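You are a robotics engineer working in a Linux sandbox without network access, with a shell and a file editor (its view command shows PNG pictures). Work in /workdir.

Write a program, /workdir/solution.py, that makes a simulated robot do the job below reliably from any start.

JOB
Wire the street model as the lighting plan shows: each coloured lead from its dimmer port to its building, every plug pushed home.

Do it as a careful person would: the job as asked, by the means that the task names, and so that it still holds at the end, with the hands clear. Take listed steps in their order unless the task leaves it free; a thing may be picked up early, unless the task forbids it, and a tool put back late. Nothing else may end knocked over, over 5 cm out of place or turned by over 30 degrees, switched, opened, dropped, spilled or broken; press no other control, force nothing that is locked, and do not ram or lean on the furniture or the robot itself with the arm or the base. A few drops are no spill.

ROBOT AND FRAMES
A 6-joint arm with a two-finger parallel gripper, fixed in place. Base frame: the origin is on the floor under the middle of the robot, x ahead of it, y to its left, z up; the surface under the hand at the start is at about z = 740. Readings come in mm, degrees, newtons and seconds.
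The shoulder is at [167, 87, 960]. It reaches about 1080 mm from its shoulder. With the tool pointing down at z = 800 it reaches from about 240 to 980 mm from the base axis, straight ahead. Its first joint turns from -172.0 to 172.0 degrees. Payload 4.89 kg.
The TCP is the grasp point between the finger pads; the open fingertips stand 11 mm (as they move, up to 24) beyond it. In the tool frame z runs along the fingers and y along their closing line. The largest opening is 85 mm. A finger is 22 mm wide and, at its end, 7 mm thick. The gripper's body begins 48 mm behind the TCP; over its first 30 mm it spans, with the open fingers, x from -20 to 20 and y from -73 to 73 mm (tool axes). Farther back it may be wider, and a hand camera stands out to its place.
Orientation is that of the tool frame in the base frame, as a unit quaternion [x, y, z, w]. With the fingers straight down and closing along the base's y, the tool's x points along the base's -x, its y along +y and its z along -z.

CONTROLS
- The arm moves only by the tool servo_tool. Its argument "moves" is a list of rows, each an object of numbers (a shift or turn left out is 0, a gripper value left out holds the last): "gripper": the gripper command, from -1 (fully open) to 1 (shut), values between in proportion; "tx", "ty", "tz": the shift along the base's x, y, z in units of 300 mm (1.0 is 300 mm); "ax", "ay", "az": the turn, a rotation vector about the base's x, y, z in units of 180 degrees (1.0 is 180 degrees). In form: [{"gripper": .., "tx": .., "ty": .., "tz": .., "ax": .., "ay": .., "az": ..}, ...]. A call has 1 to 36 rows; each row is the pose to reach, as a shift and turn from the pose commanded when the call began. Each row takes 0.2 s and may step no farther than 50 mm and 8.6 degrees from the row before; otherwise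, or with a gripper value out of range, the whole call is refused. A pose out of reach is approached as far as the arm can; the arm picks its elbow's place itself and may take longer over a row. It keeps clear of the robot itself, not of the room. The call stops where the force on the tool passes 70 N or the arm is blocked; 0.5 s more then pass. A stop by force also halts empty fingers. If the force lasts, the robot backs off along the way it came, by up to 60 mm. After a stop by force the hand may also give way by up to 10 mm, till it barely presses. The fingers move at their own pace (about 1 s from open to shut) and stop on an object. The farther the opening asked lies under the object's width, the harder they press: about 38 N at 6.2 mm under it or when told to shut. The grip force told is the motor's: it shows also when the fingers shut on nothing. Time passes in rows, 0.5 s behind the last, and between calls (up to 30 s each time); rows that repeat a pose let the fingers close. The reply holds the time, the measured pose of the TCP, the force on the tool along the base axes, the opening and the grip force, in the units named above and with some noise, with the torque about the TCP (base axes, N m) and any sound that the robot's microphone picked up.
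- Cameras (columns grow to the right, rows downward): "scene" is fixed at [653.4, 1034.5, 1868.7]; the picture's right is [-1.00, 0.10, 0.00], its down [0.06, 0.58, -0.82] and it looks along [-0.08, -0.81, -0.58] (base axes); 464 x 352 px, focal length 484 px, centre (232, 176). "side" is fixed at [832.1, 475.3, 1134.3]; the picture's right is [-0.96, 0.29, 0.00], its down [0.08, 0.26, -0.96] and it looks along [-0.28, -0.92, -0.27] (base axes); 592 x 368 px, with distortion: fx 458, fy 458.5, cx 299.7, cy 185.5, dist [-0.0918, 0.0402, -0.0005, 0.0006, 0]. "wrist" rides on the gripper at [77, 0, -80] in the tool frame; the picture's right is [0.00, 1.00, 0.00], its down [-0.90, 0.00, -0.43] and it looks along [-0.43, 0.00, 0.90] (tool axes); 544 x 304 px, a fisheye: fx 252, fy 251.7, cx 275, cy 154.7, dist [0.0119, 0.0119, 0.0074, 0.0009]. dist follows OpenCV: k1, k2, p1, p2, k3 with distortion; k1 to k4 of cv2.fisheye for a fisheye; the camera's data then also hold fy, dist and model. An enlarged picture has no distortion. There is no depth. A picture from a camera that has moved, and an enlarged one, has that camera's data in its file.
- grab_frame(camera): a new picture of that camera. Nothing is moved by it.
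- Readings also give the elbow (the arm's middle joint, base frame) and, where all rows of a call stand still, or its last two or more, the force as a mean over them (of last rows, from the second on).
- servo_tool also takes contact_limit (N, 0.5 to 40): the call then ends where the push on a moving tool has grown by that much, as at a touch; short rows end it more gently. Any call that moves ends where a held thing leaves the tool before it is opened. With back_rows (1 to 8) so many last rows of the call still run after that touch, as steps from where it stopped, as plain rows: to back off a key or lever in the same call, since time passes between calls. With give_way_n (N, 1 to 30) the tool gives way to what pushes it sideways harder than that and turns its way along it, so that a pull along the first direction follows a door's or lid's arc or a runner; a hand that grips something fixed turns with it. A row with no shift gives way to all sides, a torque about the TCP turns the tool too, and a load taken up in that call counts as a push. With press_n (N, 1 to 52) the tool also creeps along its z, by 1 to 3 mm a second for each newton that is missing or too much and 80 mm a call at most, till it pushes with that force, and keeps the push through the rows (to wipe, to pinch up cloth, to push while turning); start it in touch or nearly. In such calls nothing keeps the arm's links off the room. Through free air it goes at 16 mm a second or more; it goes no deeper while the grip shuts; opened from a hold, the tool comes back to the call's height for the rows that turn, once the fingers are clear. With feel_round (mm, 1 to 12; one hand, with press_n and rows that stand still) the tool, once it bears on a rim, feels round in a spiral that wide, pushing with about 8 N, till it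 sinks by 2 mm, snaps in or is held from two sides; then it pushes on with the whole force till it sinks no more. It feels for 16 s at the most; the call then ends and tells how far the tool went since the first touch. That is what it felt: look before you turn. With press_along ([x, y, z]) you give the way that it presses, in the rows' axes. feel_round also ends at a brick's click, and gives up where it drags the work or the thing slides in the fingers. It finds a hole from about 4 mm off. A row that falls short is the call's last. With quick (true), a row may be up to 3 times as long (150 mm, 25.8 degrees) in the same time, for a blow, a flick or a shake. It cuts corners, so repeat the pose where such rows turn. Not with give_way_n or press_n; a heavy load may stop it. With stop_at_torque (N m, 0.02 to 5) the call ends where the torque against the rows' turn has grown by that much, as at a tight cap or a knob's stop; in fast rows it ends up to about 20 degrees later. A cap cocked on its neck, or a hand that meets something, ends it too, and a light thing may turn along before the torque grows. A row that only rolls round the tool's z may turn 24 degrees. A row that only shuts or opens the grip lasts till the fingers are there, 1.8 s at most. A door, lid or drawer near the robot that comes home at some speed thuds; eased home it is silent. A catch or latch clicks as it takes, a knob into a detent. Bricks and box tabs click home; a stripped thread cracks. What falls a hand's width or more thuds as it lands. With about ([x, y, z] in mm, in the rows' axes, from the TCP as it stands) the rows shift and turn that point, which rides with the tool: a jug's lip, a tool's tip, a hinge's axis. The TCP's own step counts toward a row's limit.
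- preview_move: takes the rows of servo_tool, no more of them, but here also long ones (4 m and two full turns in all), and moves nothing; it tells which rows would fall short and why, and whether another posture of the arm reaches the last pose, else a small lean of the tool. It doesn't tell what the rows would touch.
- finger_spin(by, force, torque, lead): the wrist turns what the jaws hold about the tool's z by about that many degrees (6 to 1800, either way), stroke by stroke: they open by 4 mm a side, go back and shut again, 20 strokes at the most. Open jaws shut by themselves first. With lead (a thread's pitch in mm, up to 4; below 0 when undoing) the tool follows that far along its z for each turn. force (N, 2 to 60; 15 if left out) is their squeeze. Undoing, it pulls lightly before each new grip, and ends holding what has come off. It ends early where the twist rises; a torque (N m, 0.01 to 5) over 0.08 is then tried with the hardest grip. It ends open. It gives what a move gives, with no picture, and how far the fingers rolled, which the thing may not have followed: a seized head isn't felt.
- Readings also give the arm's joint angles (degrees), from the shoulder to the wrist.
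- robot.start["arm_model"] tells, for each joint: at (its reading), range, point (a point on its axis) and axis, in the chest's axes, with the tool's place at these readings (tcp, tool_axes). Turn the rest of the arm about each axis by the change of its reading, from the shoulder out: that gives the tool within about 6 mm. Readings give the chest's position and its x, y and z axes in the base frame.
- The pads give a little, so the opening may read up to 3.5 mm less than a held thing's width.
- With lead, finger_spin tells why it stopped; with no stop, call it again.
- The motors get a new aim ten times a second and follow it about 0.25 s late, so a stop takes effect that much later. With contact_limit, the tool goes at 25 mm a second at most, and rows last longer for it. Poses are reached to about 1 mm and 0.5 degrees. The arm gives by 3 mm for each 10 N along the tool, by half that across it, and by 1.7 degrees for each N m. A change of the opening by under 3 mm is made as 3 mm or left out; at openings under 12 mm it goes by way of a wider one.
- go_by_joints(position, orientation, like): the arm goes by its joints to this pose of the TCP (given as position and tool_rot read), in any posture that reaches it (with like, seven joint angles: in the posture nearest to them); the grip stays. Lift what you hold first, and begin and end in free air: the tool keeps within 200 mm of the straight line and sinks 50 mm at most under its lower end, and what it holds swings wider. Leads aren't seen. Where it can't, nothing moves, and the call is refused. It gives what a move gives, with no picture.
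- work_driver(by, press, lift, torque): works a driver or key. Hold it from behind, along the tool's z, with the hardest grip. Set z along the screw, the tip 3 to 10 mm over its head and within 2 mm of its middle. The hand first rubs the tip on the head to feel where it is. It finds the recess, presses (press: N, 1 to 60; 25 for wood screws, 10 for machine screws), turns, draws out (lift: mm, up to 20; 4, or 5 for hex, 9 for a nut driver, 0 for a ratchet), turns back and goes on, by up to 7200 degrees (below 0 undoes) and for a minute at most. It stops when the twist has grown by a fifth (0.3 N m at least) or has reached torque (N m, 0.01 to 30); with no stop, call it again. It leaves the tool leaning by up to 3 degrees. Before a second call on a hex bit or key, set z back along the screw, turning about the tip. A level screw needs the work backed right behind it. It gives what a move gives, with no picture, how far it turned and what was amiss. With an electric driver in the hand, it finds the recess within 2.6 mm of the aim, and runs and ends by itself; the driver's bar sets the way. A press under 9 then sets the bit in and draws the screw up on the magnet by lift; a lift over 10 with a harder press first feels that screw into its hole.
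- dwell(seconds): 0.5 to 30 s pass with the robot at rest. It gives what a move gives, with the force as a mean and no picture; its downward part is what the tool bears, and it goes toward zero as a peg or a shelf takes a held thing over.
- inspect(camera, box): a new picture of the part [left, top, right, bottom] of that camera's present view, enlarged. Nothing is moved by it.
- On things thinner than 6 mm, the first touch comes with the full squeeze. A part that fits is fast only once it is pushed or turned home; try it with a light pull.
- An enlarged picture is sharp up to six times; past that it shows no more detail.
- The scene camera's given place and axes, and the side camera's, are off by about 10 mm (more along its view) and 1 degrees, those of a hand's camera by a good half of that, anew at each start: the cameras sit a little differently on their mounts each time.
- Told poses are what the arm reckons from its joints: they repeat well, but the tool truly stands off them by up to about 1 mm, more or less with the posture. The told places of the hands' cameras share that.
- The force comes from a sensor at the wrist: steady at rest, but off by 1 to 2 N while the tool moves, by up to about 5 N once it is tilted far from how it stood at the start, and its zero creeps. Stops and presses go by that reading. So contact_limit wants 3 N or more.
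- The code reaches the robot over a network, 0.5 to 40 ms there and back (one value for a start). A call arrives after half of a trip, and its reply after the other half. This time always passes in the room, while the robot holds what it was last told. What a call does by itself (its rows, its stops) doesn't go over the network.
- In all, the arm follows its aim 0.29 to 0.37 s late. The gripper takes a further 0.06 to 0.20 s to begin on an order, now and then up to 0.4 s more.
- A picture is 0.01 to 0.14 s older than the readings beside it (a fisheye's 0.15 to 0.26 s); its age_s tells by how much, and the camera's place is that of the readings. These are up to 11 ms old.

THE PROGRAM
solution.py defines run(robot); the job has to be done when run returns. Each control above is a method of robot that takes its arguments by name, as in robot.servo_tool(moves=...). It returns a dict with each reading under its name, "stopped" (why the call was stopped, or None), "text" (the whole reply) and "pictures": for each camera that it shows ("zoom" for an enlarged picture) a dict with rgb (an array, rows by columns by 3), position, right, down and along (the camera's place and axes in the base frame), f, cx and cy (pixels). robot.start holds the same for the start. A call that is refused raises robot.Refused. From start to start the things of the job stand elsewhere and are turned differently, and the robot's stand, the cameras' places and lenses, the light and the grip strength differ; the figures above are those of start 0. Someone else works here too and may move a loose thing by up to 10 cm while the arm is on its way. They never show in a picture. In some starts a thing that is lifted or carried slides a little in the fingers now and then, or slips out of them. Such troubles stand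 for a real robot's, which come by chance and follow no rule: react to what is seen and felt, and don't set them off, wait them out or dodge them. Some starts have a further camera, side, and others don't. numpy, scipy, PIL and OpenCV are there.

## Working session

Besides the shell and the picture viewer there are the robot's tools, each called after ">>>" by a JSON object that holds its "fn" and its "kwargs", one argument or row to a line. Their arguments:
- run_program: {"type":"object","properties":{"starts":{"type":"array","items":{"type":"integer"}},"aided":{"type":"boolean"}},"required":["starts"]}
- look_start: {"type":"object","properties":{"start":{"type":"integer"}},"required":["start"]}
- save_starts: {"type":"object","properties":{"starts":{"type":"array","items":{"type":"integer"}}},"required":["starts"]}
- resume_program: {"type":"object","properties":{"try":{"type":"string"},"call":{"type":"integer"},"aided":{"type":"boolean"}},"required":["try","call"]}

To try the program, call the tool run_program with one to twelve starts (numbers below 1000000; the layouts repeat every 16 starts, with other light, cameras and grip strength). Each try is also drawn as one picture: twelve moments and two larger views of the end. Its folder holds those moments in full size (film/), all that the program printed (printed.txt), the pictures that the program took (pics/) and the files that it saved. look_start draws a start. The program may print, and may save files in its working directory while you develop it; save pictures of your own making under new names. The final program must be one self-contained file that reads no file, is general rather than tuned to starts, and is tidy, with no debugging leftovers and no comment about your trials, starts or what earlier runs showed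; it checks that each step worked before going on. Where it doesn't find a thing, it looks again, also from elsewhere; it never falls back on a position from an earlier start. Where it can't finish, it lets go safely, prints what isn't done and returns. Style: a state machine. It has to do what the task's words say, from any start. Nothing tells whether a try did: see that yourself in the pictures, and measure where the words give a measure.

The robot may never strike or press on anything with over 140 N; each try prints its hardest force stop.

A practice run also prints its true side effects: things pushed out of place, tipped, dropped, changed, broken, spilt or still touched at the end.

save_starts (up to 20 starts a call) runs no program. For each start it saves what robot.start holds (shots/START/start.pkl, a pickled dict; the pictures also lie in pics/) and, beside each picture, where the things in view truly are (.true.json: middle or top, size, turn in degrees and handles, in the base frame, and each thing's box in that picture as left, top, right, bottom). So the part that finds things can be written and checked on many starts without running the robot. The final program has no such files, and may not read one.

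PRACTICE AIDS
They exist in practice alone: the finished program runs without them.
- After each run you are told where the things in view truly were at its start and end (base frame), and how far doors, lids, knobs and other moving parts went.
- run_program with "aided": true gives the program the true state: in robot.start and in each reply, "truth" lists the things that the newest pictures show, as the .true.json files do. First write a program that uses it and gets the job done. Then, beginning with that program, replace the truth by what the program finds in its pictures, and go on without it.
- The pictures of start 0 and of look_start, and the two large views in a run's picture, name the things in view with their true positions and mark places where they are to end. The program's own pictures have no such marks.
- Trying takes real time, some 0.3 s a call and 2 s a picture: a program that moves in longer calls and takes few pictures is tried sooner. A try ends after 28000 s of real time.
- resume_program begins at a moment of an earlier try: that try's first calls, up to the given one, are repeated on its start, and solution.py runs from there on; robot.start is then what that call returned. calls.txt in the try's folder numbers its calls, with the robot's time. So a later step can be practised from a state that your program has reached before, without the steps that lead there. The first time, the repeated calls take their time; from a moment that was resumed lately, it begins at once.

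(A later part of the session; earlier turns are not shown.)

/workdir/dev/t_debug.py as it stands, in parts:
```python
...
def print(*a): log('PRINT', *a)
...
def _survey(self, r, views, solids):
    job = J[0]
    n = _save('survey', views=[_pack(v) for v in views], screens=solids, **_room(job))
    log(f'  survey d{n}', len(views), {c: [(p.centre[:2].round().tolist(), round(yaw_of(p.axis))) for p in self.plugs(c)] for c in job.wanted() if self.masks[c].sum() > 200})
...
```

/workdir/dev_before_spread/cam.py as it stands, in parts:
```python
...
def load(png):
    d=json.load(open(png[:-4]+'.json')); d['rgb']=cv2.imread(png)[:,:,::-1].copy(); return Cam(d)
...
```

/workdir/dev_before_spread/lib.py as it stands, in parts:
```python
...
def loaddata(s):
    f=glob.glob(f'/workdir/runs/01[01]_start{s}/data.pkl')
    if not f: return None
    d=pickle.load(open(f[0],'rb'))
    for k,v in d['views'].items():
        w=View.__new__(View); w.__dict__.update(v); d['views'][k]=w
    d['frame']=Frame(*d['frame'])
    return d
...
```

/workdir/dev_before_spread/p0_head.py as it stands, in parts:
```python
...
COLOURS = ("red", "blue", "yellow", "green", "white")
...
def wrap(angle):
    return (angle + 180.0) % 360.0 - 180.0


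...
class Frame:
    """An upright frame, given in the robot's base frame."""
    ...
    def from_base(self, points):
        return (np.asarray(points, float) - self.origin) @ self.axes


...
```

```bash
cd /workdir && ls runs/032_start2015/film; cat dev/build.sh; cat dev/t_debug.py; cat dev/mont.py; cat dev/brief.sh
```

```text
00_0s.png
01_33s.png
02_75s.png
03_104s.png
04_148s.png
05_186s.png
06_261s.png
07_328s.png
08_455s.png
09_572s.png
10_748s.png
11_792s.png
#!/bin/sh
# usage: build.sh [extra files]
cd /workdir; cat dev/p[0-9]*_*.py "$@" > solution.py; python3 -m py_compile solution.py && date


# ---- development logging
import pickle, time, traceback
np.set_printoptions(precision=1, suppress=True, linewidth=200)
_log = open('log.txt', 'w', buffering=1)
_print = print
def print(*a): log('PRINT', *a)
def log(*a): _print(*a, file=_log)
def _wrap(cls, name, after=None, before=None):
    f = getattr(cls, name)
    def g(self, *a, **k):
        if before: before(self, *a, **k)
        r = f(self, *a, **k)
        if after: after(self, r, *a, **k)
        return r
    g.__name__ = name
    setattr(cls, name, g)
J = []
Hold.centre = lambda self, pose: pose.point + pose.axes @ self.offset
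_n = [0]
def truth_plugs(reply, colour):
    F = J[0].arm.frame
    return [(F.from_base(t['centre']).round(0).tolist(), round(wrap(t['yaw'] + 90 - F.yaw)), t.get('tilt')) for t in reply.get('truth') or [] if t['name'] == f'{colour} plug']
class Spy:
    def __init__(s, r): s.r = r; s.start = r.start; s.Refused = r.Refused; s.last = {}; s.calls = 0; s.pic = 0
    def __getattr__(s, n):
        f = getattr(s.r, n)
        def g(**k):
            r = f(**k); s.calls += 1
            if r.get('pictures'): s.last = r
            if n == 'servo_tool':
                odd = [l for l in r['text'].split('\n') if l.split(':')[0] not in ('t', 'position', 'tool_rot', 'wrist_force', 'wrist_torque', 'finger_gap', 'grasp_force', 'joint angles', 'elbow', 'chest position', 'chest axes') and not l.startswith(('joints allow', 'wrist_force', 'mean', 'stops so far'))]
                if odd or r['stopped'] or len(k) > 1:
                    a = J[0].arm; keep = a.reading; a.reading = r
                    log(f'    #{s.calls}', {q: v for q, v in k.items() if q not in ('moves', 'press_along')}, a.measured.point, 'F', a.force, 'gap', a.gap, odd)
                    a.reading = keep
            return r
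        return g
def _state(name):
    def before(self): log(f"{name} #{self.arm.robot.calls} t={self.arm.reading['t']:.0f}", self.colour, self.socket, 'at', self.arm.pose.vector.round(0), 'gap', self.arm.gap)
    _wrap(Job, name, before=before)
for _s in 'find_model read_plan choose drag spread pick tow hoist put_back carry plug_in verify withdraw set_down finish press_home unplug find_other_end'.split(): _state(_s)
def _save(tag, **d):
    _n[0] += 1
    pickle.dump(d, open(f'd{_n[0]:03d}_{tag}.pkl', 'wb')); return _n[0]
def _pack(v):
    d = dict(v.__dict__); d['rgb'] = cv2.imencode('.png', d['rgb'])[1]; return d
def _room(job): return dict(frame=(job.arm.frame.origin, job.arm.frame.yaw), card=(job.room.card.frame.origin, job.room.card.frame.yaw), filled=dict(job.room.filled), colour=job.colour)
def _survey(self, r, views, solids):
    job = J[0]
    n = _save('survey', views=[_pack(v) for v in views], screens=solids, **_room(job))
    log(f'  survey d{n}', len(views), {c: [(p.centre[:2].round().tolist(), round(yaw_of(p.axis))) for p in self.plugs(c)] for c in job.wanted() if self.masks[c].sum() > 200})
_wrap(Survey, '__init__', _survey)
_fit = fit_plug
def fit_plug(views, greys, colour, guess):
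    p = _fit(views, greys, colour, guess)
    log('  fit', p and (p.centre, round(yaw_of(p.axis), 1), round(math.degrees(math.asin(p.axis[2])), 1)), 'truth', truth_plugs(J[0].arm.robot.last, colour))
    return p
_fm = fit_model
_last = []
def fit_model(s, f):
    r = _fm(s, f); _last[:] = [len(s), r[0].origin, r[0].yaw, r[1], r[2]]; return r
_wrap(Job, 'measure_model', lambda self, r: log('  model', *_last))
_wrap(Job, 'gaps', lambda self, r, s: log('  gaps', r, truth_plugs(self.arm.robot.last, self.colour)))
_wrap(Job, 'drag', lambda self, r: log('  dragged', self.pinch.vector, 'hand', self.arm.pose.vector))
_wrap(Job, 'hindrance', lambda self, r, lead, leads: log('  hindrance', lead.colour, round(float(r), 1)))
def _inhand(self, *a):
    v = self.arm.placed(self.arm.told_view((205, 164, 345, 304)))
    m = self.arm.measured
    n = _save('hand', view=_pack(v), pose=m.vector, hold=(self.hold.offset, self.hold.pitch), socket=self.socket, **_room(self))
    log(f'  inhand d{n}', self.hold.offset, round(self.hold.pitch, 1), 'centre', self.hold.centre(m), 'truth', truth_plugs(self.arm.robot.last, self.colour))
_wrap(Job, 'carry', lambda self, r: _inhand(self))
_wrap(Arm, 'settle', lambda self, r, f: log('    eased', self.force - f, J[0].hold and J[0].hold.centre(self.measured)))
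def run(robot):
    job = Job(Spy(robot)); J.append(job)
    try: job.run()
    except SystemExit: _print('EXIT')
    except Exception:
        log(traceback.format_exc()); _print('CRASH', traceback.format_exc()[-300:])
    _print('filled', len(job.room.filled), dict(job.setbacks), 'cpu', round(time.process_time()))
_wrap(Job, 'spread_way', lambda self, r, *a: log('  spread way', r and (r[0].vector, r[-1].point)))
_wrap(Job, 'lane', lambda self, r: log('  lane', r and r[0].point, 'bend', self.bends[self.colour]))
import sys, cv2, numpy as np
def mont(files, out, cols=3, h=None, flip=False):
    ims=[cv2.imread(f) if isinstance(f,str) else f for f in files]
    if flip: ims=[cv2.rotate(i,cv2.ROTATE_180) for i in ims]
    if h: ims=[cv2.resize(i,(int(i.shape[1]*h/i.shape[0]),h),interpolation=cv2.INTER_AREA if h<i.shape[0] else cv2.INTER_CUBIC) for i in ims]
    H=max(i.shape[0] for i in ims); W=max(i.shape[1] for i in ims)
    rows=(len(ims)+cols-1)//cols
    o=np.zeros((rows*H,cols*W,3),np.uint8)
    for k,i in enumerate(ims):
        o[k//cols*H:k//cols*H+i.shape[0],k%cols*W:k%cols*W+i.shape[1]]=i
        if isinstance(files[k],str): cv2.putText(o,files[k].split('/')[-1][:-4],(k%cols*W+3,k//cols*H+14),0,0.45,(0,255,255),1)
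    cv2.imwrite(out,o)
if __name__=='__main__':
    a=sys.argv[1:]
    mont(a[4:],a[0],int(a[1]),int(a[2]) or None,bool(int(a[3])))
#!/bin/sh
# usage: brief.sh run-prefix : the notable lines of each log
for d in /workdir/runs/$1*; do echo "== $(basename $d)"; python3 - $d/log.txt ${2:-200} <<'P'
import sys,re
line=''; seen=set()
for l in open(sys.argv[1]):
    l=l.rstrip().split('; the commanded pose')[0]
    m=re.match(r'(drag|spread|unplug|put_back|hoist|press_home|reseat|nudge) #(\d+) t=\d+ (\w+)',l)
    if m:
        if l not in seen: line+=f' {m[1]}#{m[2]}:{m[3]}'
        seen.add(l); continue
    m=re.match(r'  gaps \{([3-7]): ([^,]*)\} (.*)',l)
    if m:
        far=[p for p in eval(m[3]) if abs(p[0][2]-38)>3]
        line+=f' [{m[1]}:{" ".join("%d,%d,%d"%tuple(p[0]) for p in far)}]'; continue
    if re.search(r'^PRINT|press_n|Error|heard: (?!snap|pop)|left the',l) and (line or l not in seen):
        if line: print(line); line=''
        print('   ',l.strip()[:int(sys.argv[2])]); seen.add(l)
print(line)
P
done
```

```bash
cd /workdir && awk '$2>330 && $2<640' runs/032_start2015/calls.txt | awk '{printf "%s:%s:%s ", $1,$2,substr($4,1,3)}'; echo; ls runs/032_start2015/pics | grep png | awk '{printf "%s ", $1}' | sed 's/_zoom.png//g'; python3 dev/mont.py /tmp/m1.png 3 420 0 runs/032_start2015/film/0[6-9]*.png runs/032_start2015/film/1*.png
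```

```text
179:330.9:ser 180:332.0:ser 181:333.1:ser 182:337.0:ser 183:338.1:ser 184:339.1:ser 185:340.2:ser 186:341.3:ser 187:342.4:ser 188:343.7:ser 189:345.9:ser 190:348.2:ser 191:348.2:ins 192:352.1:ser 193:352.1:ins 194:356.3:ser 195:356.3:ins 196:359.7:ser 197:359.8:ins 198:364.4:ser 199:365.5:ser 200:366.6:ser 201:368.6:ser 202:370.1:ser 203:372.8:ser 204:379.7:ser 205:382.4:ser 206:383.4:ser 207:384.5:ser 208:388.2:ser 209:389.3:ser 210:390.4:ser 211:391.4:ser 212:392.5:ser 213:393.8:ser 214:396.1:ser 215:398.3:ser 216:398.4:ins 217:403.4:ser 218:403.4:ins 219:403.4:ins 220:403.5:ins 221:403.5:ins 222:408.2:ser 223:408.2:ins 224:409.3:ser 225:410.4:ser 226:414.2:ser 227:414.3:ins 228:414.3:ins 229:414.4:ins 230:414.4:ins 231:419.6:ser 232:419.6:ins 233:420.7:ser 234:421.8:ser 235:426.1:ser 236:426.1:ins 237:426.2:ins 238:426.2:ins 239:426.3:ins 240:431.0:ser 241:431.0:ins 242:433.1:ser 243:434.8:ser 244:437.7:ser 245:439.4:ser 246:443.5:ser 247:452.5:ser 248:455.2:ser 249:459.3:ser 250:463.8:ser 251:468.4:ser 252:469.9:ser 253:471.2:ser 254:473.9:ser 255:477.6:ser 256:477.6:ins 257:477.7:ins 258:477.7:ins 259:477.8:ins 260:482.8:ser 261:482.8:ins 262:484.9:ser 263:486.5:ser 264:489.4:ser 265:490.8:ser 266:498.0:ser 267:499.2:ser 268:501.9:ser 269:507.0:ser 270:507.1:ins 271:507.1:ins 272:507.1:ins 273:507.2:ins 274:511.9:ser 275:511.9:ins 276:514.0:ser 277:515.6:ser 278:518.4:ser 279:519.9:ser 280:524.6:ser 281:525.9:ser 282:528.6:ser 283:532.3:ser 284:532.3:ins 285:532.3:ins 286:532.4:ins 287:532.4:ins 288:537.1:ser 289:537.2:ins 290:540.6:ser 291:540.6:ins 292:544.3:ser 293:545.4:ser 294:546.5:ser 295:548.6:ser 296:549.8:ser 297:552.5:ser 298:558.0:ser 299:564.1:ser 300:566.8:ser 301:567.9:ser 302:568.9:ser 303:571.6:ser 304:577.8:ser 305:578.9:ser 306:579.9:ser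 307:581.0:ser 308:582.1:ser 309:583.2:ser 310:584.6:ser 311:586.9:ser 312:589.2:ser 313:589.2:ins 314:593.0:ser 315:593.0:ins 316:596.6:ser 317:596.6:ins 318:600.1:ser 319:600.1:ins 320:602.4:ser 321:603.5:ser 322:604.6:ser 323:606.7:ser 324:608.1:ser 325:610.8:ser 326:615.1:ser 327:619.6:ser 328:622.3:ser 329:623.3:ser 330:624.4:ser 331:628.4:ser 332:629.5:ser 333:630.5:ser 334:631.6:ser 335:632.7:ser 336:633.8:ser 337:635.0:ser 338:637.3:ser 
000_scene.png 000_side.png 000_wrist.png 002_wrist.png 005_wrist.png 008 010 013 015 018 020 023 025 028 030 031 032 033 036 037 038 039 042 054 055 056 057 060 061 062 063 066 068 093 096 098 101 125 127 128 129 130 133 134 135 136 138 140 162 165 167 169 193 195 196 197 198 200 202 226 228 230 232 253 255 256 257 258 261 265 266 267 268 270 274 275 276 277 280 296 297 298 299 302 311 312 313 314 317 326 327 328 329 331 334 357 359 361 363 386 388 389 390 391 393 394 395 396 398 399 400 401 403 404 405 406 408 409 410 411 413 414 415 416 419 420 421 422 424 425 426 427 429 430 431 432 434 435 436 437 439 440 441 442 444 445 446 447 449 450 451 452 454 455 456 457 460 461 462 463 465 466 467 468 470 471 472 473 475 476 477 478 480 481 482 483 485 486 487 488 490 491 492 493 495 496 497 498 501 502 503 504 506 507 508 509 511 512 513 514 516 517 518 519 521 522 523 524 526 527 528 529 531 532 533 534 536 537 538 539 541 544 546 
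```

View /tmp/m1.png

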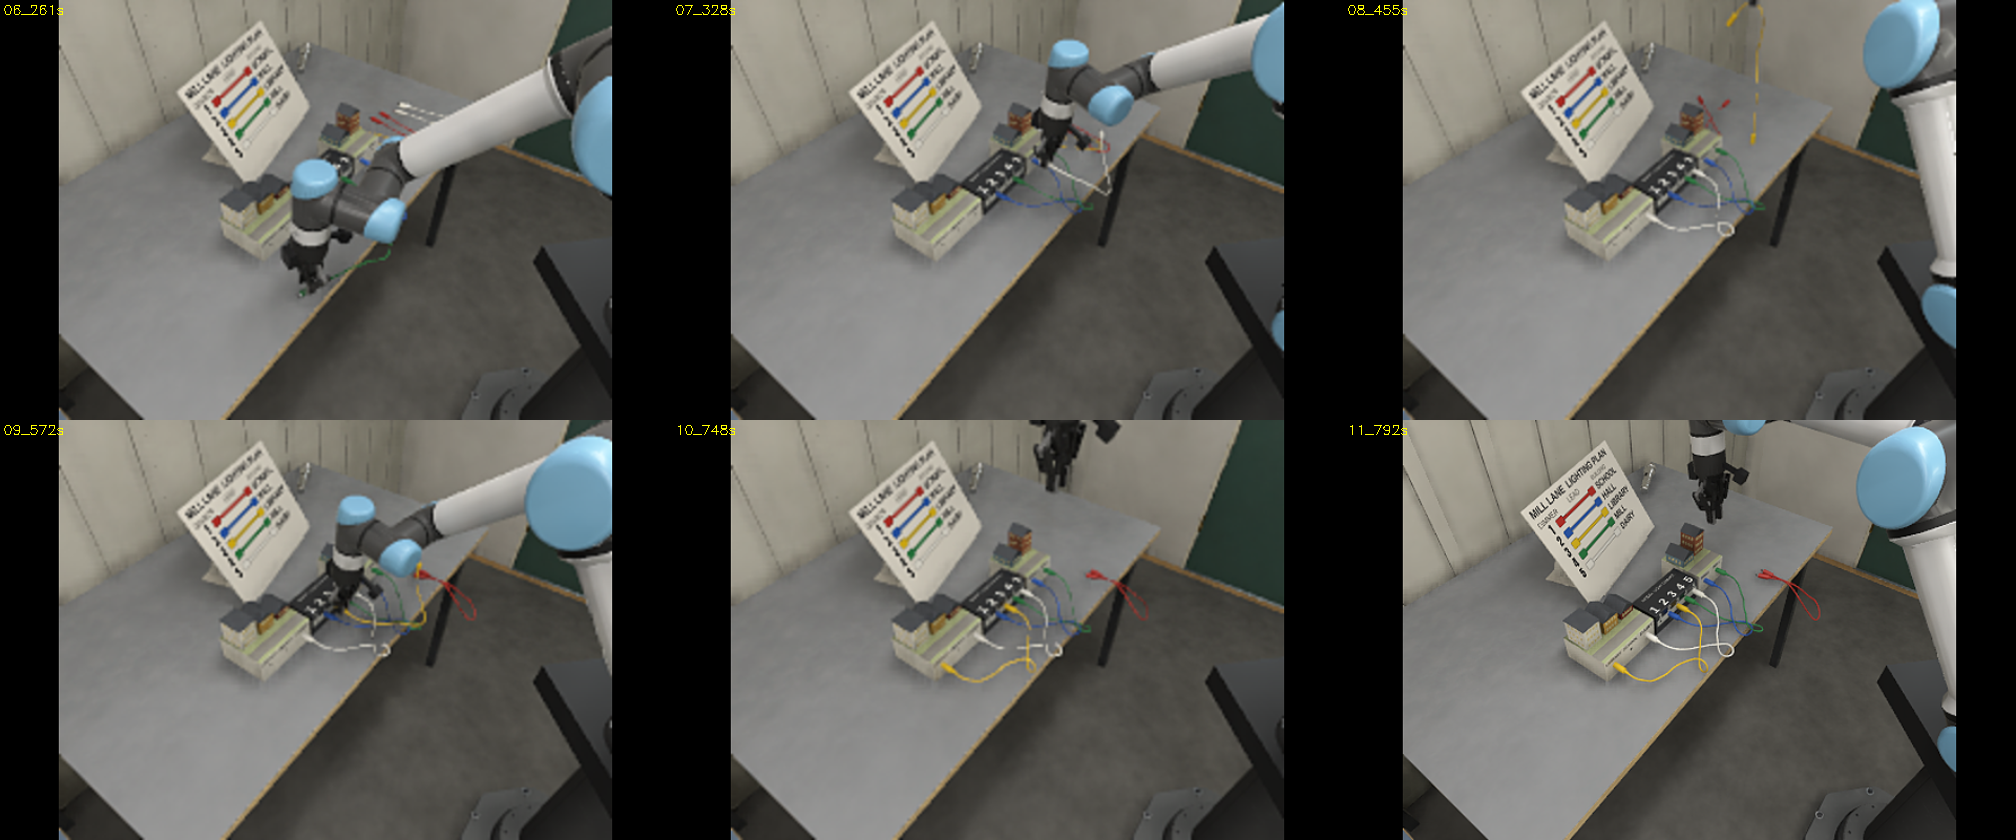

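```bash
cd /workdir/runs/032_start2015/pics && python3 /workdir/dev/mont.py /tmp/m2.png 5 380 0 $(for n in 133 134 135 136 195 196 197 198 255 256 257 258 261 265 266 267 268 270 280 ; do echo ${n}_zoom.png; done); python3 /workdir/dev/mont.py /tmp/m3.png 5 380 0 $(for n in 296 297 298 299 302 311 312 313 314 317 326 327 328 329 388 389 390 391 ; do echo ${n}_zoom.png; done)
```

```text
(no output)
```

View /tmp/m2.png

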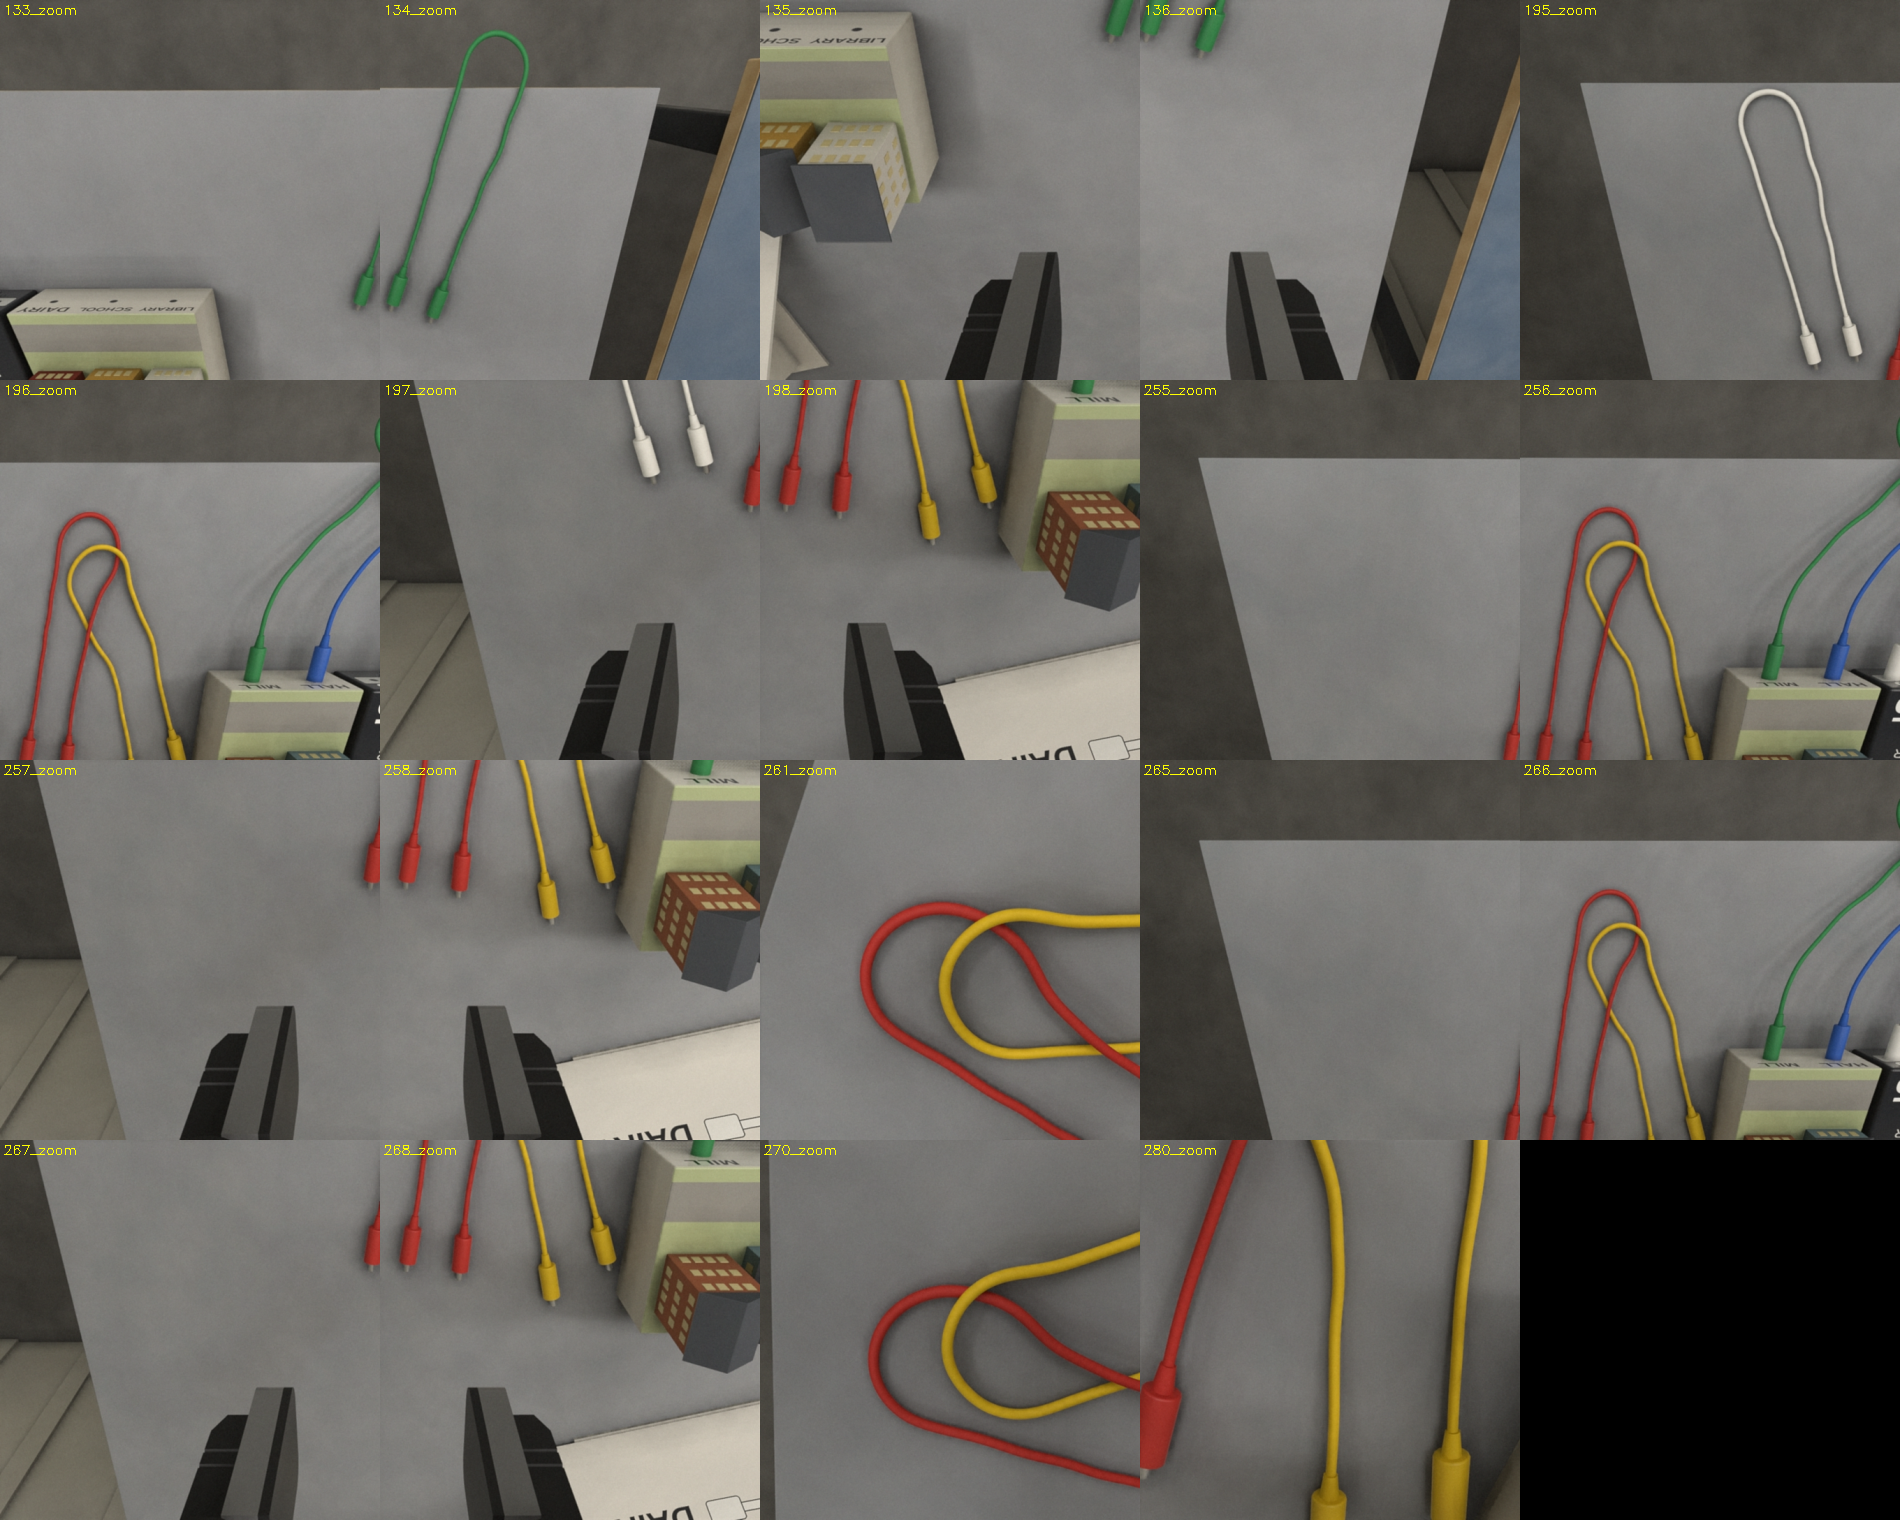

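View /tmp/m3.png

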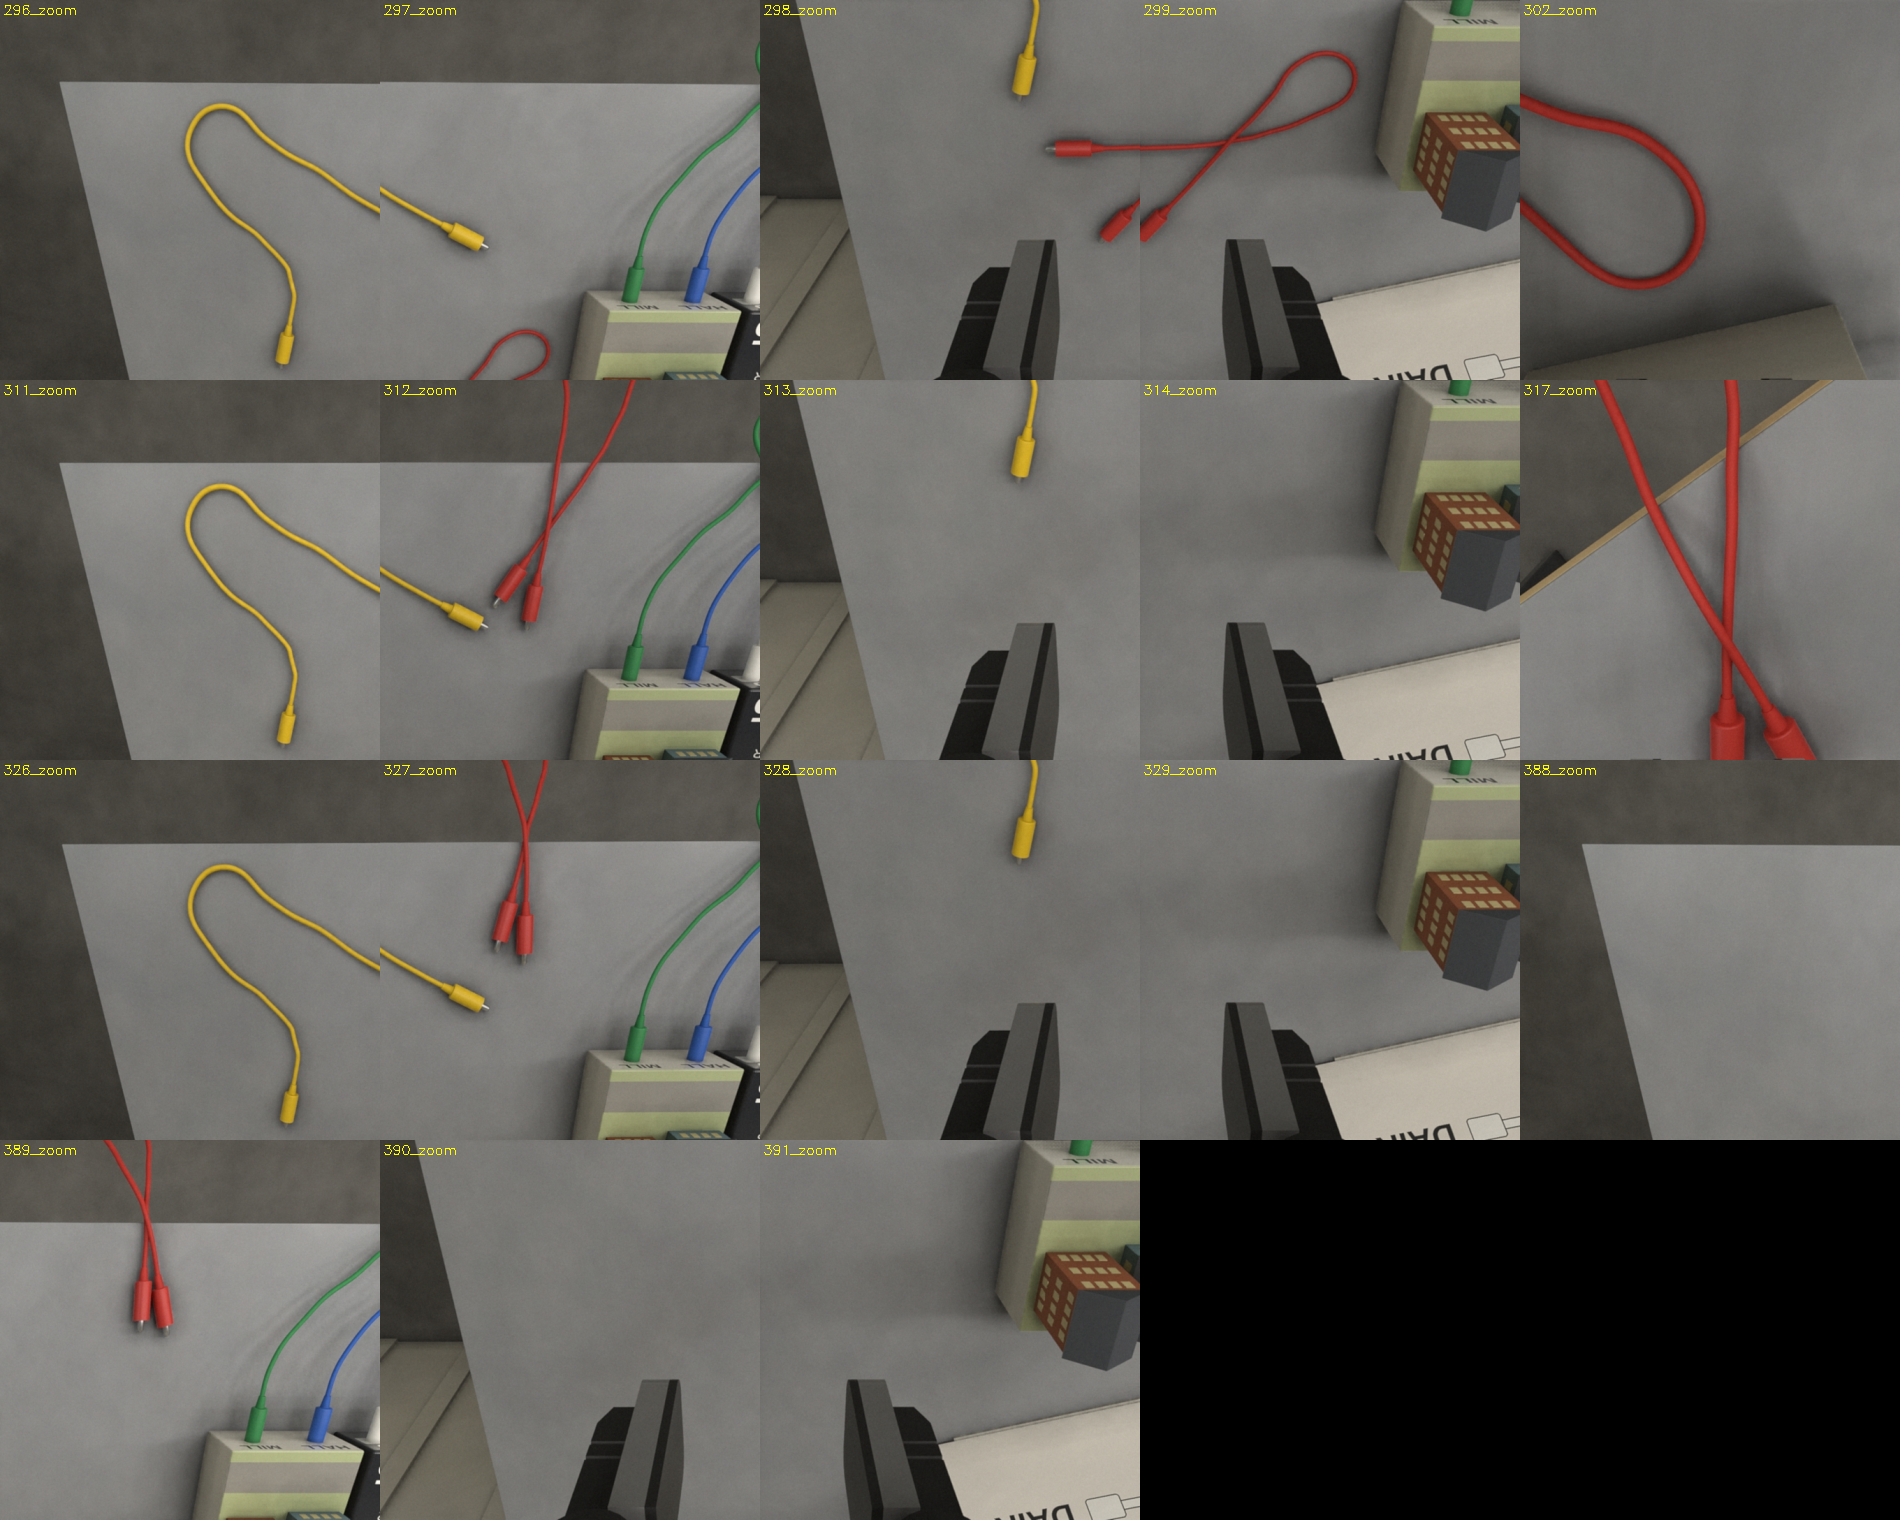

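```bash
cd /workdir; cp solution.py dev/final_run032.txt; for r in 023 024 025 027; do dev/brief.sh $r 90 | sed 's/ \[[^]]*\]//g' | tr '\n' ' ' | sed 's/== /\n/g'; done; echo; cat dev/t_spread.py; cat dev/t_drop.py; cat dev/xlib.py; cat dev/x_choose.py
```

```text
023_start13  drag#30:red     PRINT pick: the fingers met something over the red plug  hoist#139:red drag#252:blue hoist#333:white hoist#392:yellow unplug#415:yellow hoist#421:yellow unplug#453:yellow hoist#459:yellow unplug#482:yellow hoist#488:yellow unplug#520:yellow hoist#526:yellow unplug#548:yellow hoist#554:yellow unplug#577:yellow hoist#583:yellow unplug#605:yellow hoist#611:yellow 
023_start14  drag#30:blue drag#105:green drag#229:yellow drag#298:white 
023_start15  drag#30:blue drag#215:yellow hoist#239:yellow 
023_start2  drag#30:blue drag#106:green drag#179:yellow 
023_start3  drag#30:red drag#109:white drag#185:yellow hoist#268:green drag#318:blue 
023_start4  drag#30:green hoist#116:blue unplug#136:blue hoist#142:blue unplug#164:blue hoist#170:blue unplug#192:blue hoist#198:blue unplug#230:blue hoist#236:blue unplug#258:blue hoist#264:blue unplug#286:blue hoist#292:blue unplug#314:blue hoist#320:blue drag#368:yellow hoist#446:white drag#496:red 
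023_start5  drag#30:blue drag#106:green drag#179:yellow drag#248:red drag#315:white 
023_start6  drag#30:blue drag#158:yellow drag#277:white 
023_start9  drag#30:blue drag#107:green     #223 {'press_n': 40.0, 'feel_round': 5.0} F gap 13.7   drag#232:yellow drag#299:white 
024_start1  drag#30:blue hoist#59:blue drag#112:green hoist#141:green drag#191:yellow hoist#215:yellow     PRINT pick: the yellow plug can't be taken where it was seen  unplug#253:yellow hoist#259:yellow     #299 {'press_n': 40.0, 'feel_round': 5.0} F gap 13.9   hoist#320:red hoist#381:white 
024_start13  hoist#40:red     #81 {'press_n': 40.0, 'feel_round': 5.0} F gap 14.0 [  drag#95:blue hoist#124:blue hoist#188:green hoist#246:white     #282 {'press_n': 40.0, 'feel_round': 5.0} F gap 13.6   hoist#301:yellow 
024_start4     PRINT pick: the green plug can't be taken where it was seen  drag#62:green hoist#91:green hoist#157:blue hoist#215:yellow hoist#275:white hoist#334:red 
024_start7  hoist#40:red drag#95:green drag#114:blue hoist#143:blue unplug#177:blue hoist#183:blue unplug#216:blue hoist#222:blue unplug#255:blue hoist#261:blue hoist#327:green     PRINT pick: the yellow plug can't be taken where it was seen  drag#397:yellow hoist#421:yellow hoist#480:white 
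024_start8  drag#30:blue hoist#59:green unplug#91:green hoist#97:green hoist#162:blue drag#211:yellow hoist#235:yellow     PRINT pick: the yellow plug can't be taken where it was seen  unplug#287:yellow hoist#293:yellow unplug#325:yellow hoist#331:yellow hoist#392:red unplug#413:red hoist#419:red     #459 {'press_n': 40.0, 'feel_round': 5.0} F gap 13.9      PRINT plug_in: the red plug didn't go home  put_back#462:red hoist#507:white 
025_start35  drag#30:red hoist#59:red drag#115:white drag#192:yellow hoist#272:green     #313 {'press_n': 40.0, 'feel_round': 5.0} F gap 13  drag#323:blue 
025_start36  drag#30:green hoist#116:blue drag#165:yellow hoist#242:white drag#294:red 
025_start41     PRINT measure_model: the sockets aren't where the dimmer seemed to be  drag#34:blue drag#111:green drag#237:yellow drag#304:white 
025_start42  drag#30:red drag#49:blue drag#124:green drag#196:yellow drag#318:white 
025_start43  drag#30:blue     #66 {'press_n': 40.0, 'feel_round': 5.0} F gap 13.6 [  drag#105:green drag#177:yellow drag#242:red 
025_start44  drag#30:blue drag#156:yellow drag#224:red drag#292:white 
025_start45  drag#30:red drag#168:blue hoist#250:white drag#301:yellow hoist#325:yellow 
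025_start47  drag#30:blue drag#213:yellow     PRINT drag: the yellow cord can't be pinched where it was seen  drag#222:yellow hoist#246:yellow 
027_start64  drag#32:blue drag#51:green hoist#141:green drag#263:yellow hoist#287:yellow     #301 {'press_n': 40.0, 'feel_round': 5.0} F gap 13.6   unplug#313:yellow hoist#319:yellow     #333 {'press_n': 40.0, 'feel_round': 5.0} F gap 13.6   
027_start65  drag#32:blue drag#111:green drag#187:yellow drag#318:red 
027_start66  drag#32:blue drag#115:green drag#194:yellow 
027_start67  drag#32:red drag#117:white drag#200:yellow hoist#289:green drag#345:blue 
027_start68  drag#32:green hoist#122:blue unplug#144:blue hoist#150:blue unplug#173:blue hoist#179:blue unplug#203:blue hoist#209:blue drag#262:yellow     #294 {'press_n': 40.0, 'feel_round': 5.0} F gap 13.6   hoist#348:white drag#404:red 
027_start69  drag#32:blue drag#110:green drag#186:yellow drag#257:red drag#326:white 
027_start70  drag#32:blue drag#172:yellow     #230 {'press_n': 40.0, 'feel_round': 5.0} F gap 13.7   drag#304:white 
027_start71  drag#32:red drag#114:green drag#133:blue     #169 {'press_n': 40.0, 'feel_round': 5.0} F gap 13.5   drag#276:yellow drag#351:white 
027_start72  drag#32:blue drag#51:green drag#188:yellow hoist#212:yellow unplug#248:yellow hoist#254:yellow drag#309:red 
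027_start77  drag#32:red     PRINT pick: the fingers met something over the red plug  hoist#101:red drag#223:blue hoist#308:white hoist#376:yellow 
027_start78  drag#32:blue drag#114:green drag#249:yellow drag#322:white 
027_start79  drag#32:blue drag#229:yellow     PRINT drag: the yellow cord can't be pinched where it was seen  drag#238:yellow hoist#262:yellow     PRINT pick: the yellow plug can't be taken where it was seen  unplug#303:yellow hoist#309:yellow 
# ---- stress test: every lead that would be dragged is spread instead
MOST_DRAGS = 0
# ---- stress test: lets a held plug fall now and then
import random, zlib
_rng = random.Random(); _drops = []
_follow = Arm.follow
def follow(self, path, opening=None, **options):
    job = J[0]
    if not _drops: _rng.seed(zlib.crc32(job.arm.robot.start['pictures']['wrist']['rgb'].tobytes())); _drops.append(0)
    far = np.linalg.norm(path[-1].point - self.pose.point) > 30
    if job.hold and self.gap > 10 and far and len(_drops) < 4 and _rng.random() < 0.11:
        _drops.append(1)
        _follow(self, path[:_rng.randint(1, len(path))], opening, **options)
        log('PRINT DROP', job.colour, job.socket, self.pose.point.round(), f'#{self.robot.calls}')
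        self.grip(25.0); self.robot.dwell(seconds=0.5); self.grip(0.0)
        return 'the held thing left the tool'
    return _follow(self, path, opening, **options)
Arm.follow = follow
import math, pickle, time
import numpy as np
import cv2
from scipy.spatial.transform import Rotation as Rot

def tool_R(yaw, pitch=0.0):
    """tool pointing down, -x tool along yaw; pitch>0 leans the fingers forward (towards yaw)"""
    R0 = np.array([[-1,0,0],[0,1,0],[0,0,-1.0]])
    return Rot.from_euler('z', yaw, degrees=True).as_matrix() @ Rot.from_euler('y', -pitch, degrees=True).as_matrix() @ R0

class Arm:
    def __init__(s, robot):
        s.r = robot; s.last = robot.start
        s.p = np.array(robot.start['position'], float)
        s.R = Rot.from_quat(robot.start['tool_rot']).as_matrix()
        s.n = 0; s.verbose = False
    def go(s, p, R=None, grip=None, step=40, **kw):
        R = s.R if R is None else R
        p = np.array(p, float)
        d = p - s.p
        rv = Rot.from_matrix(R @ s.R.T).as_rotvec(degrees=True)
        n = max(1, int(math.ceil(max(np.linalg.norm(d)/step, np.linalg.norm(rv)/8))))
        rows = []
        for i in range(1, n+1):
            a = i/n
            row = dict(tx=d[0]*a/300, ty=d[1]*a/300, tz=d[2]*a/300, ax=rv[0]*a/180, ay=rv[1]*a/180, az=rv[2]*a/180)
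            if grip is not None: row['gripper'] = grip
            rows.append(row)
        s.last = s.r.servo_tool(moves=rows, **kw)
        s.p = p; s.R = R
        if s.verbose: print('go', np.round(p,1), '->', s.last['position'], s.last['stopped'], s.last['wrist_force'], s.last['finger_gap'], s.last['t'], list(s.last['pictures']))
        return s.last
    def keep(s, name, rep):
        pickle.dump(rep, open(f'{name}.pkl','wb'))
def dirv(yaw): return np.array([math.cos(math.radians(yaw)), math.sin(math.radians(yaw)), 0])
import sys; sys.path.insert(0,'dev'); from lib import *
d=loaddata(16); print(d.keys(), list(d['views'].keys()))
```

```bash
cd /workdir && cat dev/lib.py; ls shots | tr '\n' ' '; ls shots/0 shots/0/pics; python3 - <<'E'
import json,glob
f=sorted(glob.glob('shots/0/pics/*.true.json'))
d=json.load(open(f[0]))
print(f[0]); 
for t in (d if isinstance(d,list) else d.get('things',d))[:4]: print(t)
E
for d in runs/031_* runs/032_*; do echo -n "$(basename $d):$(wc -l < $d/calls.txt) "; done
```

```text
import glob, os, json, pickle, sys
_d=os.path.dirname(os.path.abspath(__file__))
for _f in sorted(glob.glob(_d+'/p[0-9]*_*.py')): exec(compile(open(_f).read(),_f,'exec'))
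np.set_printoptions(precision=1,suppress=True,linewidth=160)
def loadview(png):
    d=json.load(open(png[:-4]+'.json')); d['rgb']=cv2.imread(png)[:,:,::-1].copy(); return View(d)
from mont import mont
def loaddata(s):
    f=glob.glob(f'/workdir/runs/01[01]_start{s}/data.pkl')
    if not f: return None
    d=pickle.load(open(f[0],'rb'))
    for k,v in d['views'].items():
        w=View.__new__(View); w.__dict__.update(v); d['views'][k]=w
    d['frame']=Frame(*d['frame'])
    return d
def bgr(a): return np.ascontiguousarray(a[:,:,::-1])
def drawsurvey(S):
    out=np.zeros(MAP.shape,np.uint8); out[S.seen]=70
    for c,col in zip(COLOURS,((0,0,255),(255,100,0),(0,255,255),(0,200,0),(255,255,255))): out[S.masks[c]]=col
    return out
def unpack(d):
    w=View.__new__(View); w.__dict__.update(d); w.rgb=cv2.imdecode(d['rgb'],1); return w
def dump(run,n):
    d=pickle.load(open(glob.glob(f'/workdir/runs/{run}/d{n:03d}_*.pkl')[0],'rb'))
    if 'views' in d: d['views']=[unpack(v) for v in d['views']]
    if 'view' in d: d['view']=unpack(d['view'])
    class Fake:
        Refused=KeyError
        start=pickle.load(open('/workdir/shots/0/start.pkl','rb'))
    job=Job(Fake()); job.arm.frame=Frame(*d['frame']); job.room.card=Solid(*CARD_BOX,Frame(*d['card'])); job.room.filled=d['filled']
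    job.wiring={c:(3+k,b) for k,(c,b) in enumerate(zip(COLOURS,(1,8,0,9,2)))}; job.colour=d['colour']; d['job']=job
    d.setdefault('screens',[s.corners(3.0) for s in job.room.solids])
    return d
_si=Survey.__init__
def _si2(self,views,screens):
    _si(self,views,screens); self.seen=union(unhidden(v,screens) for v in views)
Survey.__init__=_si2
0 1 10 11 12 13 14 15 2 3 4 5 6 7 8 9 shots/0:
pics
start.pkl

shots/0/pics:
000_scene.json
000_scene.png
000_scene.true.json
000_side.json
000_side.png
000_side.true.json
000_wrist.json
000_wrist.png
000_wrist.true.json
shots/0/pics/000_scene.true.json
{'name': 'red model lead', 'centre': [199.0, -564.0, 743.0], 'corners': [[271.0, -643.0, 747.0], [172.0, -480.0, 742.0], [140.0, -496.0, 742.0], [233.0, -665.0, 747.0]], 'top_z': 747.0, 'box': [280, 149, 319, 175]}
{'name': 'red plug', 'centre': [282.0, -662.0, 747.0], 'size': [14.0, 14.0, 50.0], 'yaw': -149.0, 'tilt': 90, 'foot_top_z': [740.0, 754.0]}
{'name': 'red plug', 'centre': [245.0, -685.0, 747.0], 'size': [14.0, 14.0, 50.0], 'yaw': -149.0, 'tilt': 90, 'foot_top_z': [740.0, 754.0]}
{'name': 'blue model lead', 'centre': [748.0, -223.0, 744.0], 'corners': [[769.0, -328.0, 747.0], [739.0, -139.0, 746.0], [705.0, -156.0, 743.0], [765.0, -327.0, 747.0]], 'top_z': 747.0, 'box': [157, 216, 180, 246]}
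031_start2000:419 031_start2001:388 031_start2002:375 031_start2003:411 031_start2004:370 031_start2005:394 031_start2006:370 031_start2007:460 032_start2008:424 032_start2009:391 032_start2010:407 032_start2011:387 032_start2012:378 032_start2013:397 032_start2014:387 032_start2015:496 
```

```bash
cd /workdir && cat > dev/x_layouts.py <<'E'
import sys; sys.path.insert(0,'dev'); from lib import *
for s in range(16):
    d=loaddata(s); F=d['frame']
    T=[]
    for f in sorted(glob.glob(f'shots/{s}/pics/*.true.json')):
        for t in json.load(open(f)):
            if not any(u['name']==t['name'] and u['centre']==t['centre'] for u in T): T.append(t)
    out=f"{s:2d} {F.origin[:2].round()} {F.yaw:.0f} "
    for c in COLOURS:
        P=[t for t in T if t['name']==c+' plug']
        if not P: out+=f' {c[0]}:?'; continue
        m=np.mean([F.from_base(p['centre']) for p in P],0); y=np.mean([wrap(p['yaw']+90-F.yaw) for p in P])
        out+=f" {c[0]}:{m[0]:4.0f},{m[1]:4.0f},{y:3.0f}"
    c=[t for t in T if t['name']=='lighting plan']
    if c: out+=f" card {F.from_base(c[0]['centre'])[:2].round()} {wrap(c[0]['yaw']+90-F.yaw):.0f}"
    print(out)
E
python3 dev/x_layouts.py; python3 - <<'E'
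import sys; sys.path.insert(0,'/workdir/dev'); from lib import *
for r in sorted(glob.glob('/workdir/runs/027_*')):
    f=sorted(glob.glob(r+'/d*_survey.pkl'))[0]
    d=pickle.load(open(f,'rb')); print(r[-7:], d['card'][0][:2].round(), round(d['card'][1]), end=' | ')
E
```

```text
start64 [244.   9.] -8 | start65 [236.  36.] -16 | start66 [264.  67.] 16 | start67 [242. -32.] 11 | start68 [217.  65.] -15 | start69 [281. -26.] -16 | start70 [202.  21.] 6 | start71 [233.   3.] 15 | start72 [262.   6.] 10 | start77 [219. -40.] 4 | start78 [209.   8.] 1 | start79 [259. -86.] 15 | Traceback (most recent call last):
  File "/workdir/dev/x_layouts.py", line 3, in <module>
    d=loaddata(s); F=d['frame']
                     ~^^^^^^^^^
TypeError: 'NoneType' object is not subscriptable
```

```bash
cd /workdir && cat > dev/x_layouts.py <<'E'
import sys; sys.path.insert(0,'dev'); from lib import *
def layout(s):
    f=[f for r in glob.glob('/workdir/runs/0[12]*_start*') if int(r.split('start')[1])%16==s for f in sorted(glob.glob(r+'/d*_survey.pkl'))[:1]]
    for g in sorted(f,reverse=True):
        d=pickle.load(open(g,'rb'))
        if 'frame' in d and 'card' in d: return Frame(*d['frame']), Frame(*d['card'])
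    return None,None
if __name__=='__main__':
  for s in range(16):
    F,C=layout(s)
    if F is None: print(s,'none'); continue
    T=[]
    for f in sorted(glob.glob(f'shots/{s}/pics/*.true.json')):
        for t in json.load(open(f)):
            if not any(u['name']==t['name'] and u['centre']==t['centre'] for u in T): T.append(t)
    out=f"{s:2d} {F.origin[:2].round()} {F.yaw:.0f} "
    for c in COLOURS:
        P=[t for t in T if t['name']==c+' plug']
        if not P: out+=f' {c[0]}:?'; continue
        m=np.mean([F.from_base(p['centre']) for p in P],0); y=np.mean([wrap(p['yaw']+90-F.yaw) for p in P])
        out+=f" {c[0]}:{m[0]:4.0f},{m[1]:4.0f},{y:3.0f}"
    print(out,'card',C.origin[:2].round(),round(C.yaw))
E
python3 dev/x_layouts.py
```

```text
Traceback (most recent call last):
  File "/workdir/dev/x_layouts.py", line 15, in <module>
    if not any(u['name']==t['name'] and u['centre']==t['centre'] for u in T): T.append(t)
           ~~~^^^^^^^^^^^^^^^^^^^^^^^^^^^^^^^^^^^^^^^^^^^^^^^^^^^^^^^^^^^^^^
  File "/workdir/dev/x_layouts.py", line 15, in <genexpr>
    if not any(u['name']==t['name'] and u['centre']==t['centre'] for u in T): T.append(t)
               ~^^^^^^^^
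TypeError: string indices must be integers, not 'str'
```

```bash
cd /workdir && sed -i "s|for t in json.load(open(f)):|for t in [t for t in json.load(open(f)) if isinstance(t,dict)]:|" dev/x_layouts.py && python3 dev/x_layouts.py
```

```text
 0 [ 487. -390.] -45  r:? b:? y:? g:? w:? card [244.   9.] -8
 1 [ 629. -388.] -45  r:? b:? y:? g:? w:? card [236.  36.] -16
 2 [ 593. -283.] -45  r:? b:? y:? g:? w:? card [264.  67.] 16
 3 [ 558. -458.] -45  r:? b:? y:? g:? w:? card [242. -32.] 11
 4 [ 488. -388.] -45  r:? b:? y:? g:? w:? card [217.  65.] -15
 5 [ 487. -389.] -45  r:? b:? y:? g:? w:? card [281. -26.] -16
 6 [ 559. -461.] -45  r:? b:? y:? g:? w:? card [202.  21.] 6
 7 [ 629. -390.] -45  r:? b:? y:? g:? w:? card [233.   3.] 15
 8 [ 592. -425.] -45  r:? b:? y:? g:? w:? card [263.   7.] 10
 9 [ 665. -353.] -45  r:? b:? y:? g:? w:? card [ 240. -106.] -11
10 [ 593. -353.] -45  r:? b:? y:? g:? w:? card [254.  26.] 16
11 [ 487. -389.] -45  r:? b:? y:? g:? w:? card [257.  89.] 10
12 [ 593. -423.] -45  r:? b:? y:? g:? w:? card [247.  82.] 3
13 [ 522. -353.] -45  r:? b:? y:? g:? w:? card [218. -41.] 5
14 [ 488. -389.] -45  r:? b:? y:? g:? w:? card [209.   8.] 1
15 [ 595. -494.] -45  r:? b:? y:? g:? w:? card [259. -86.] 15
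```

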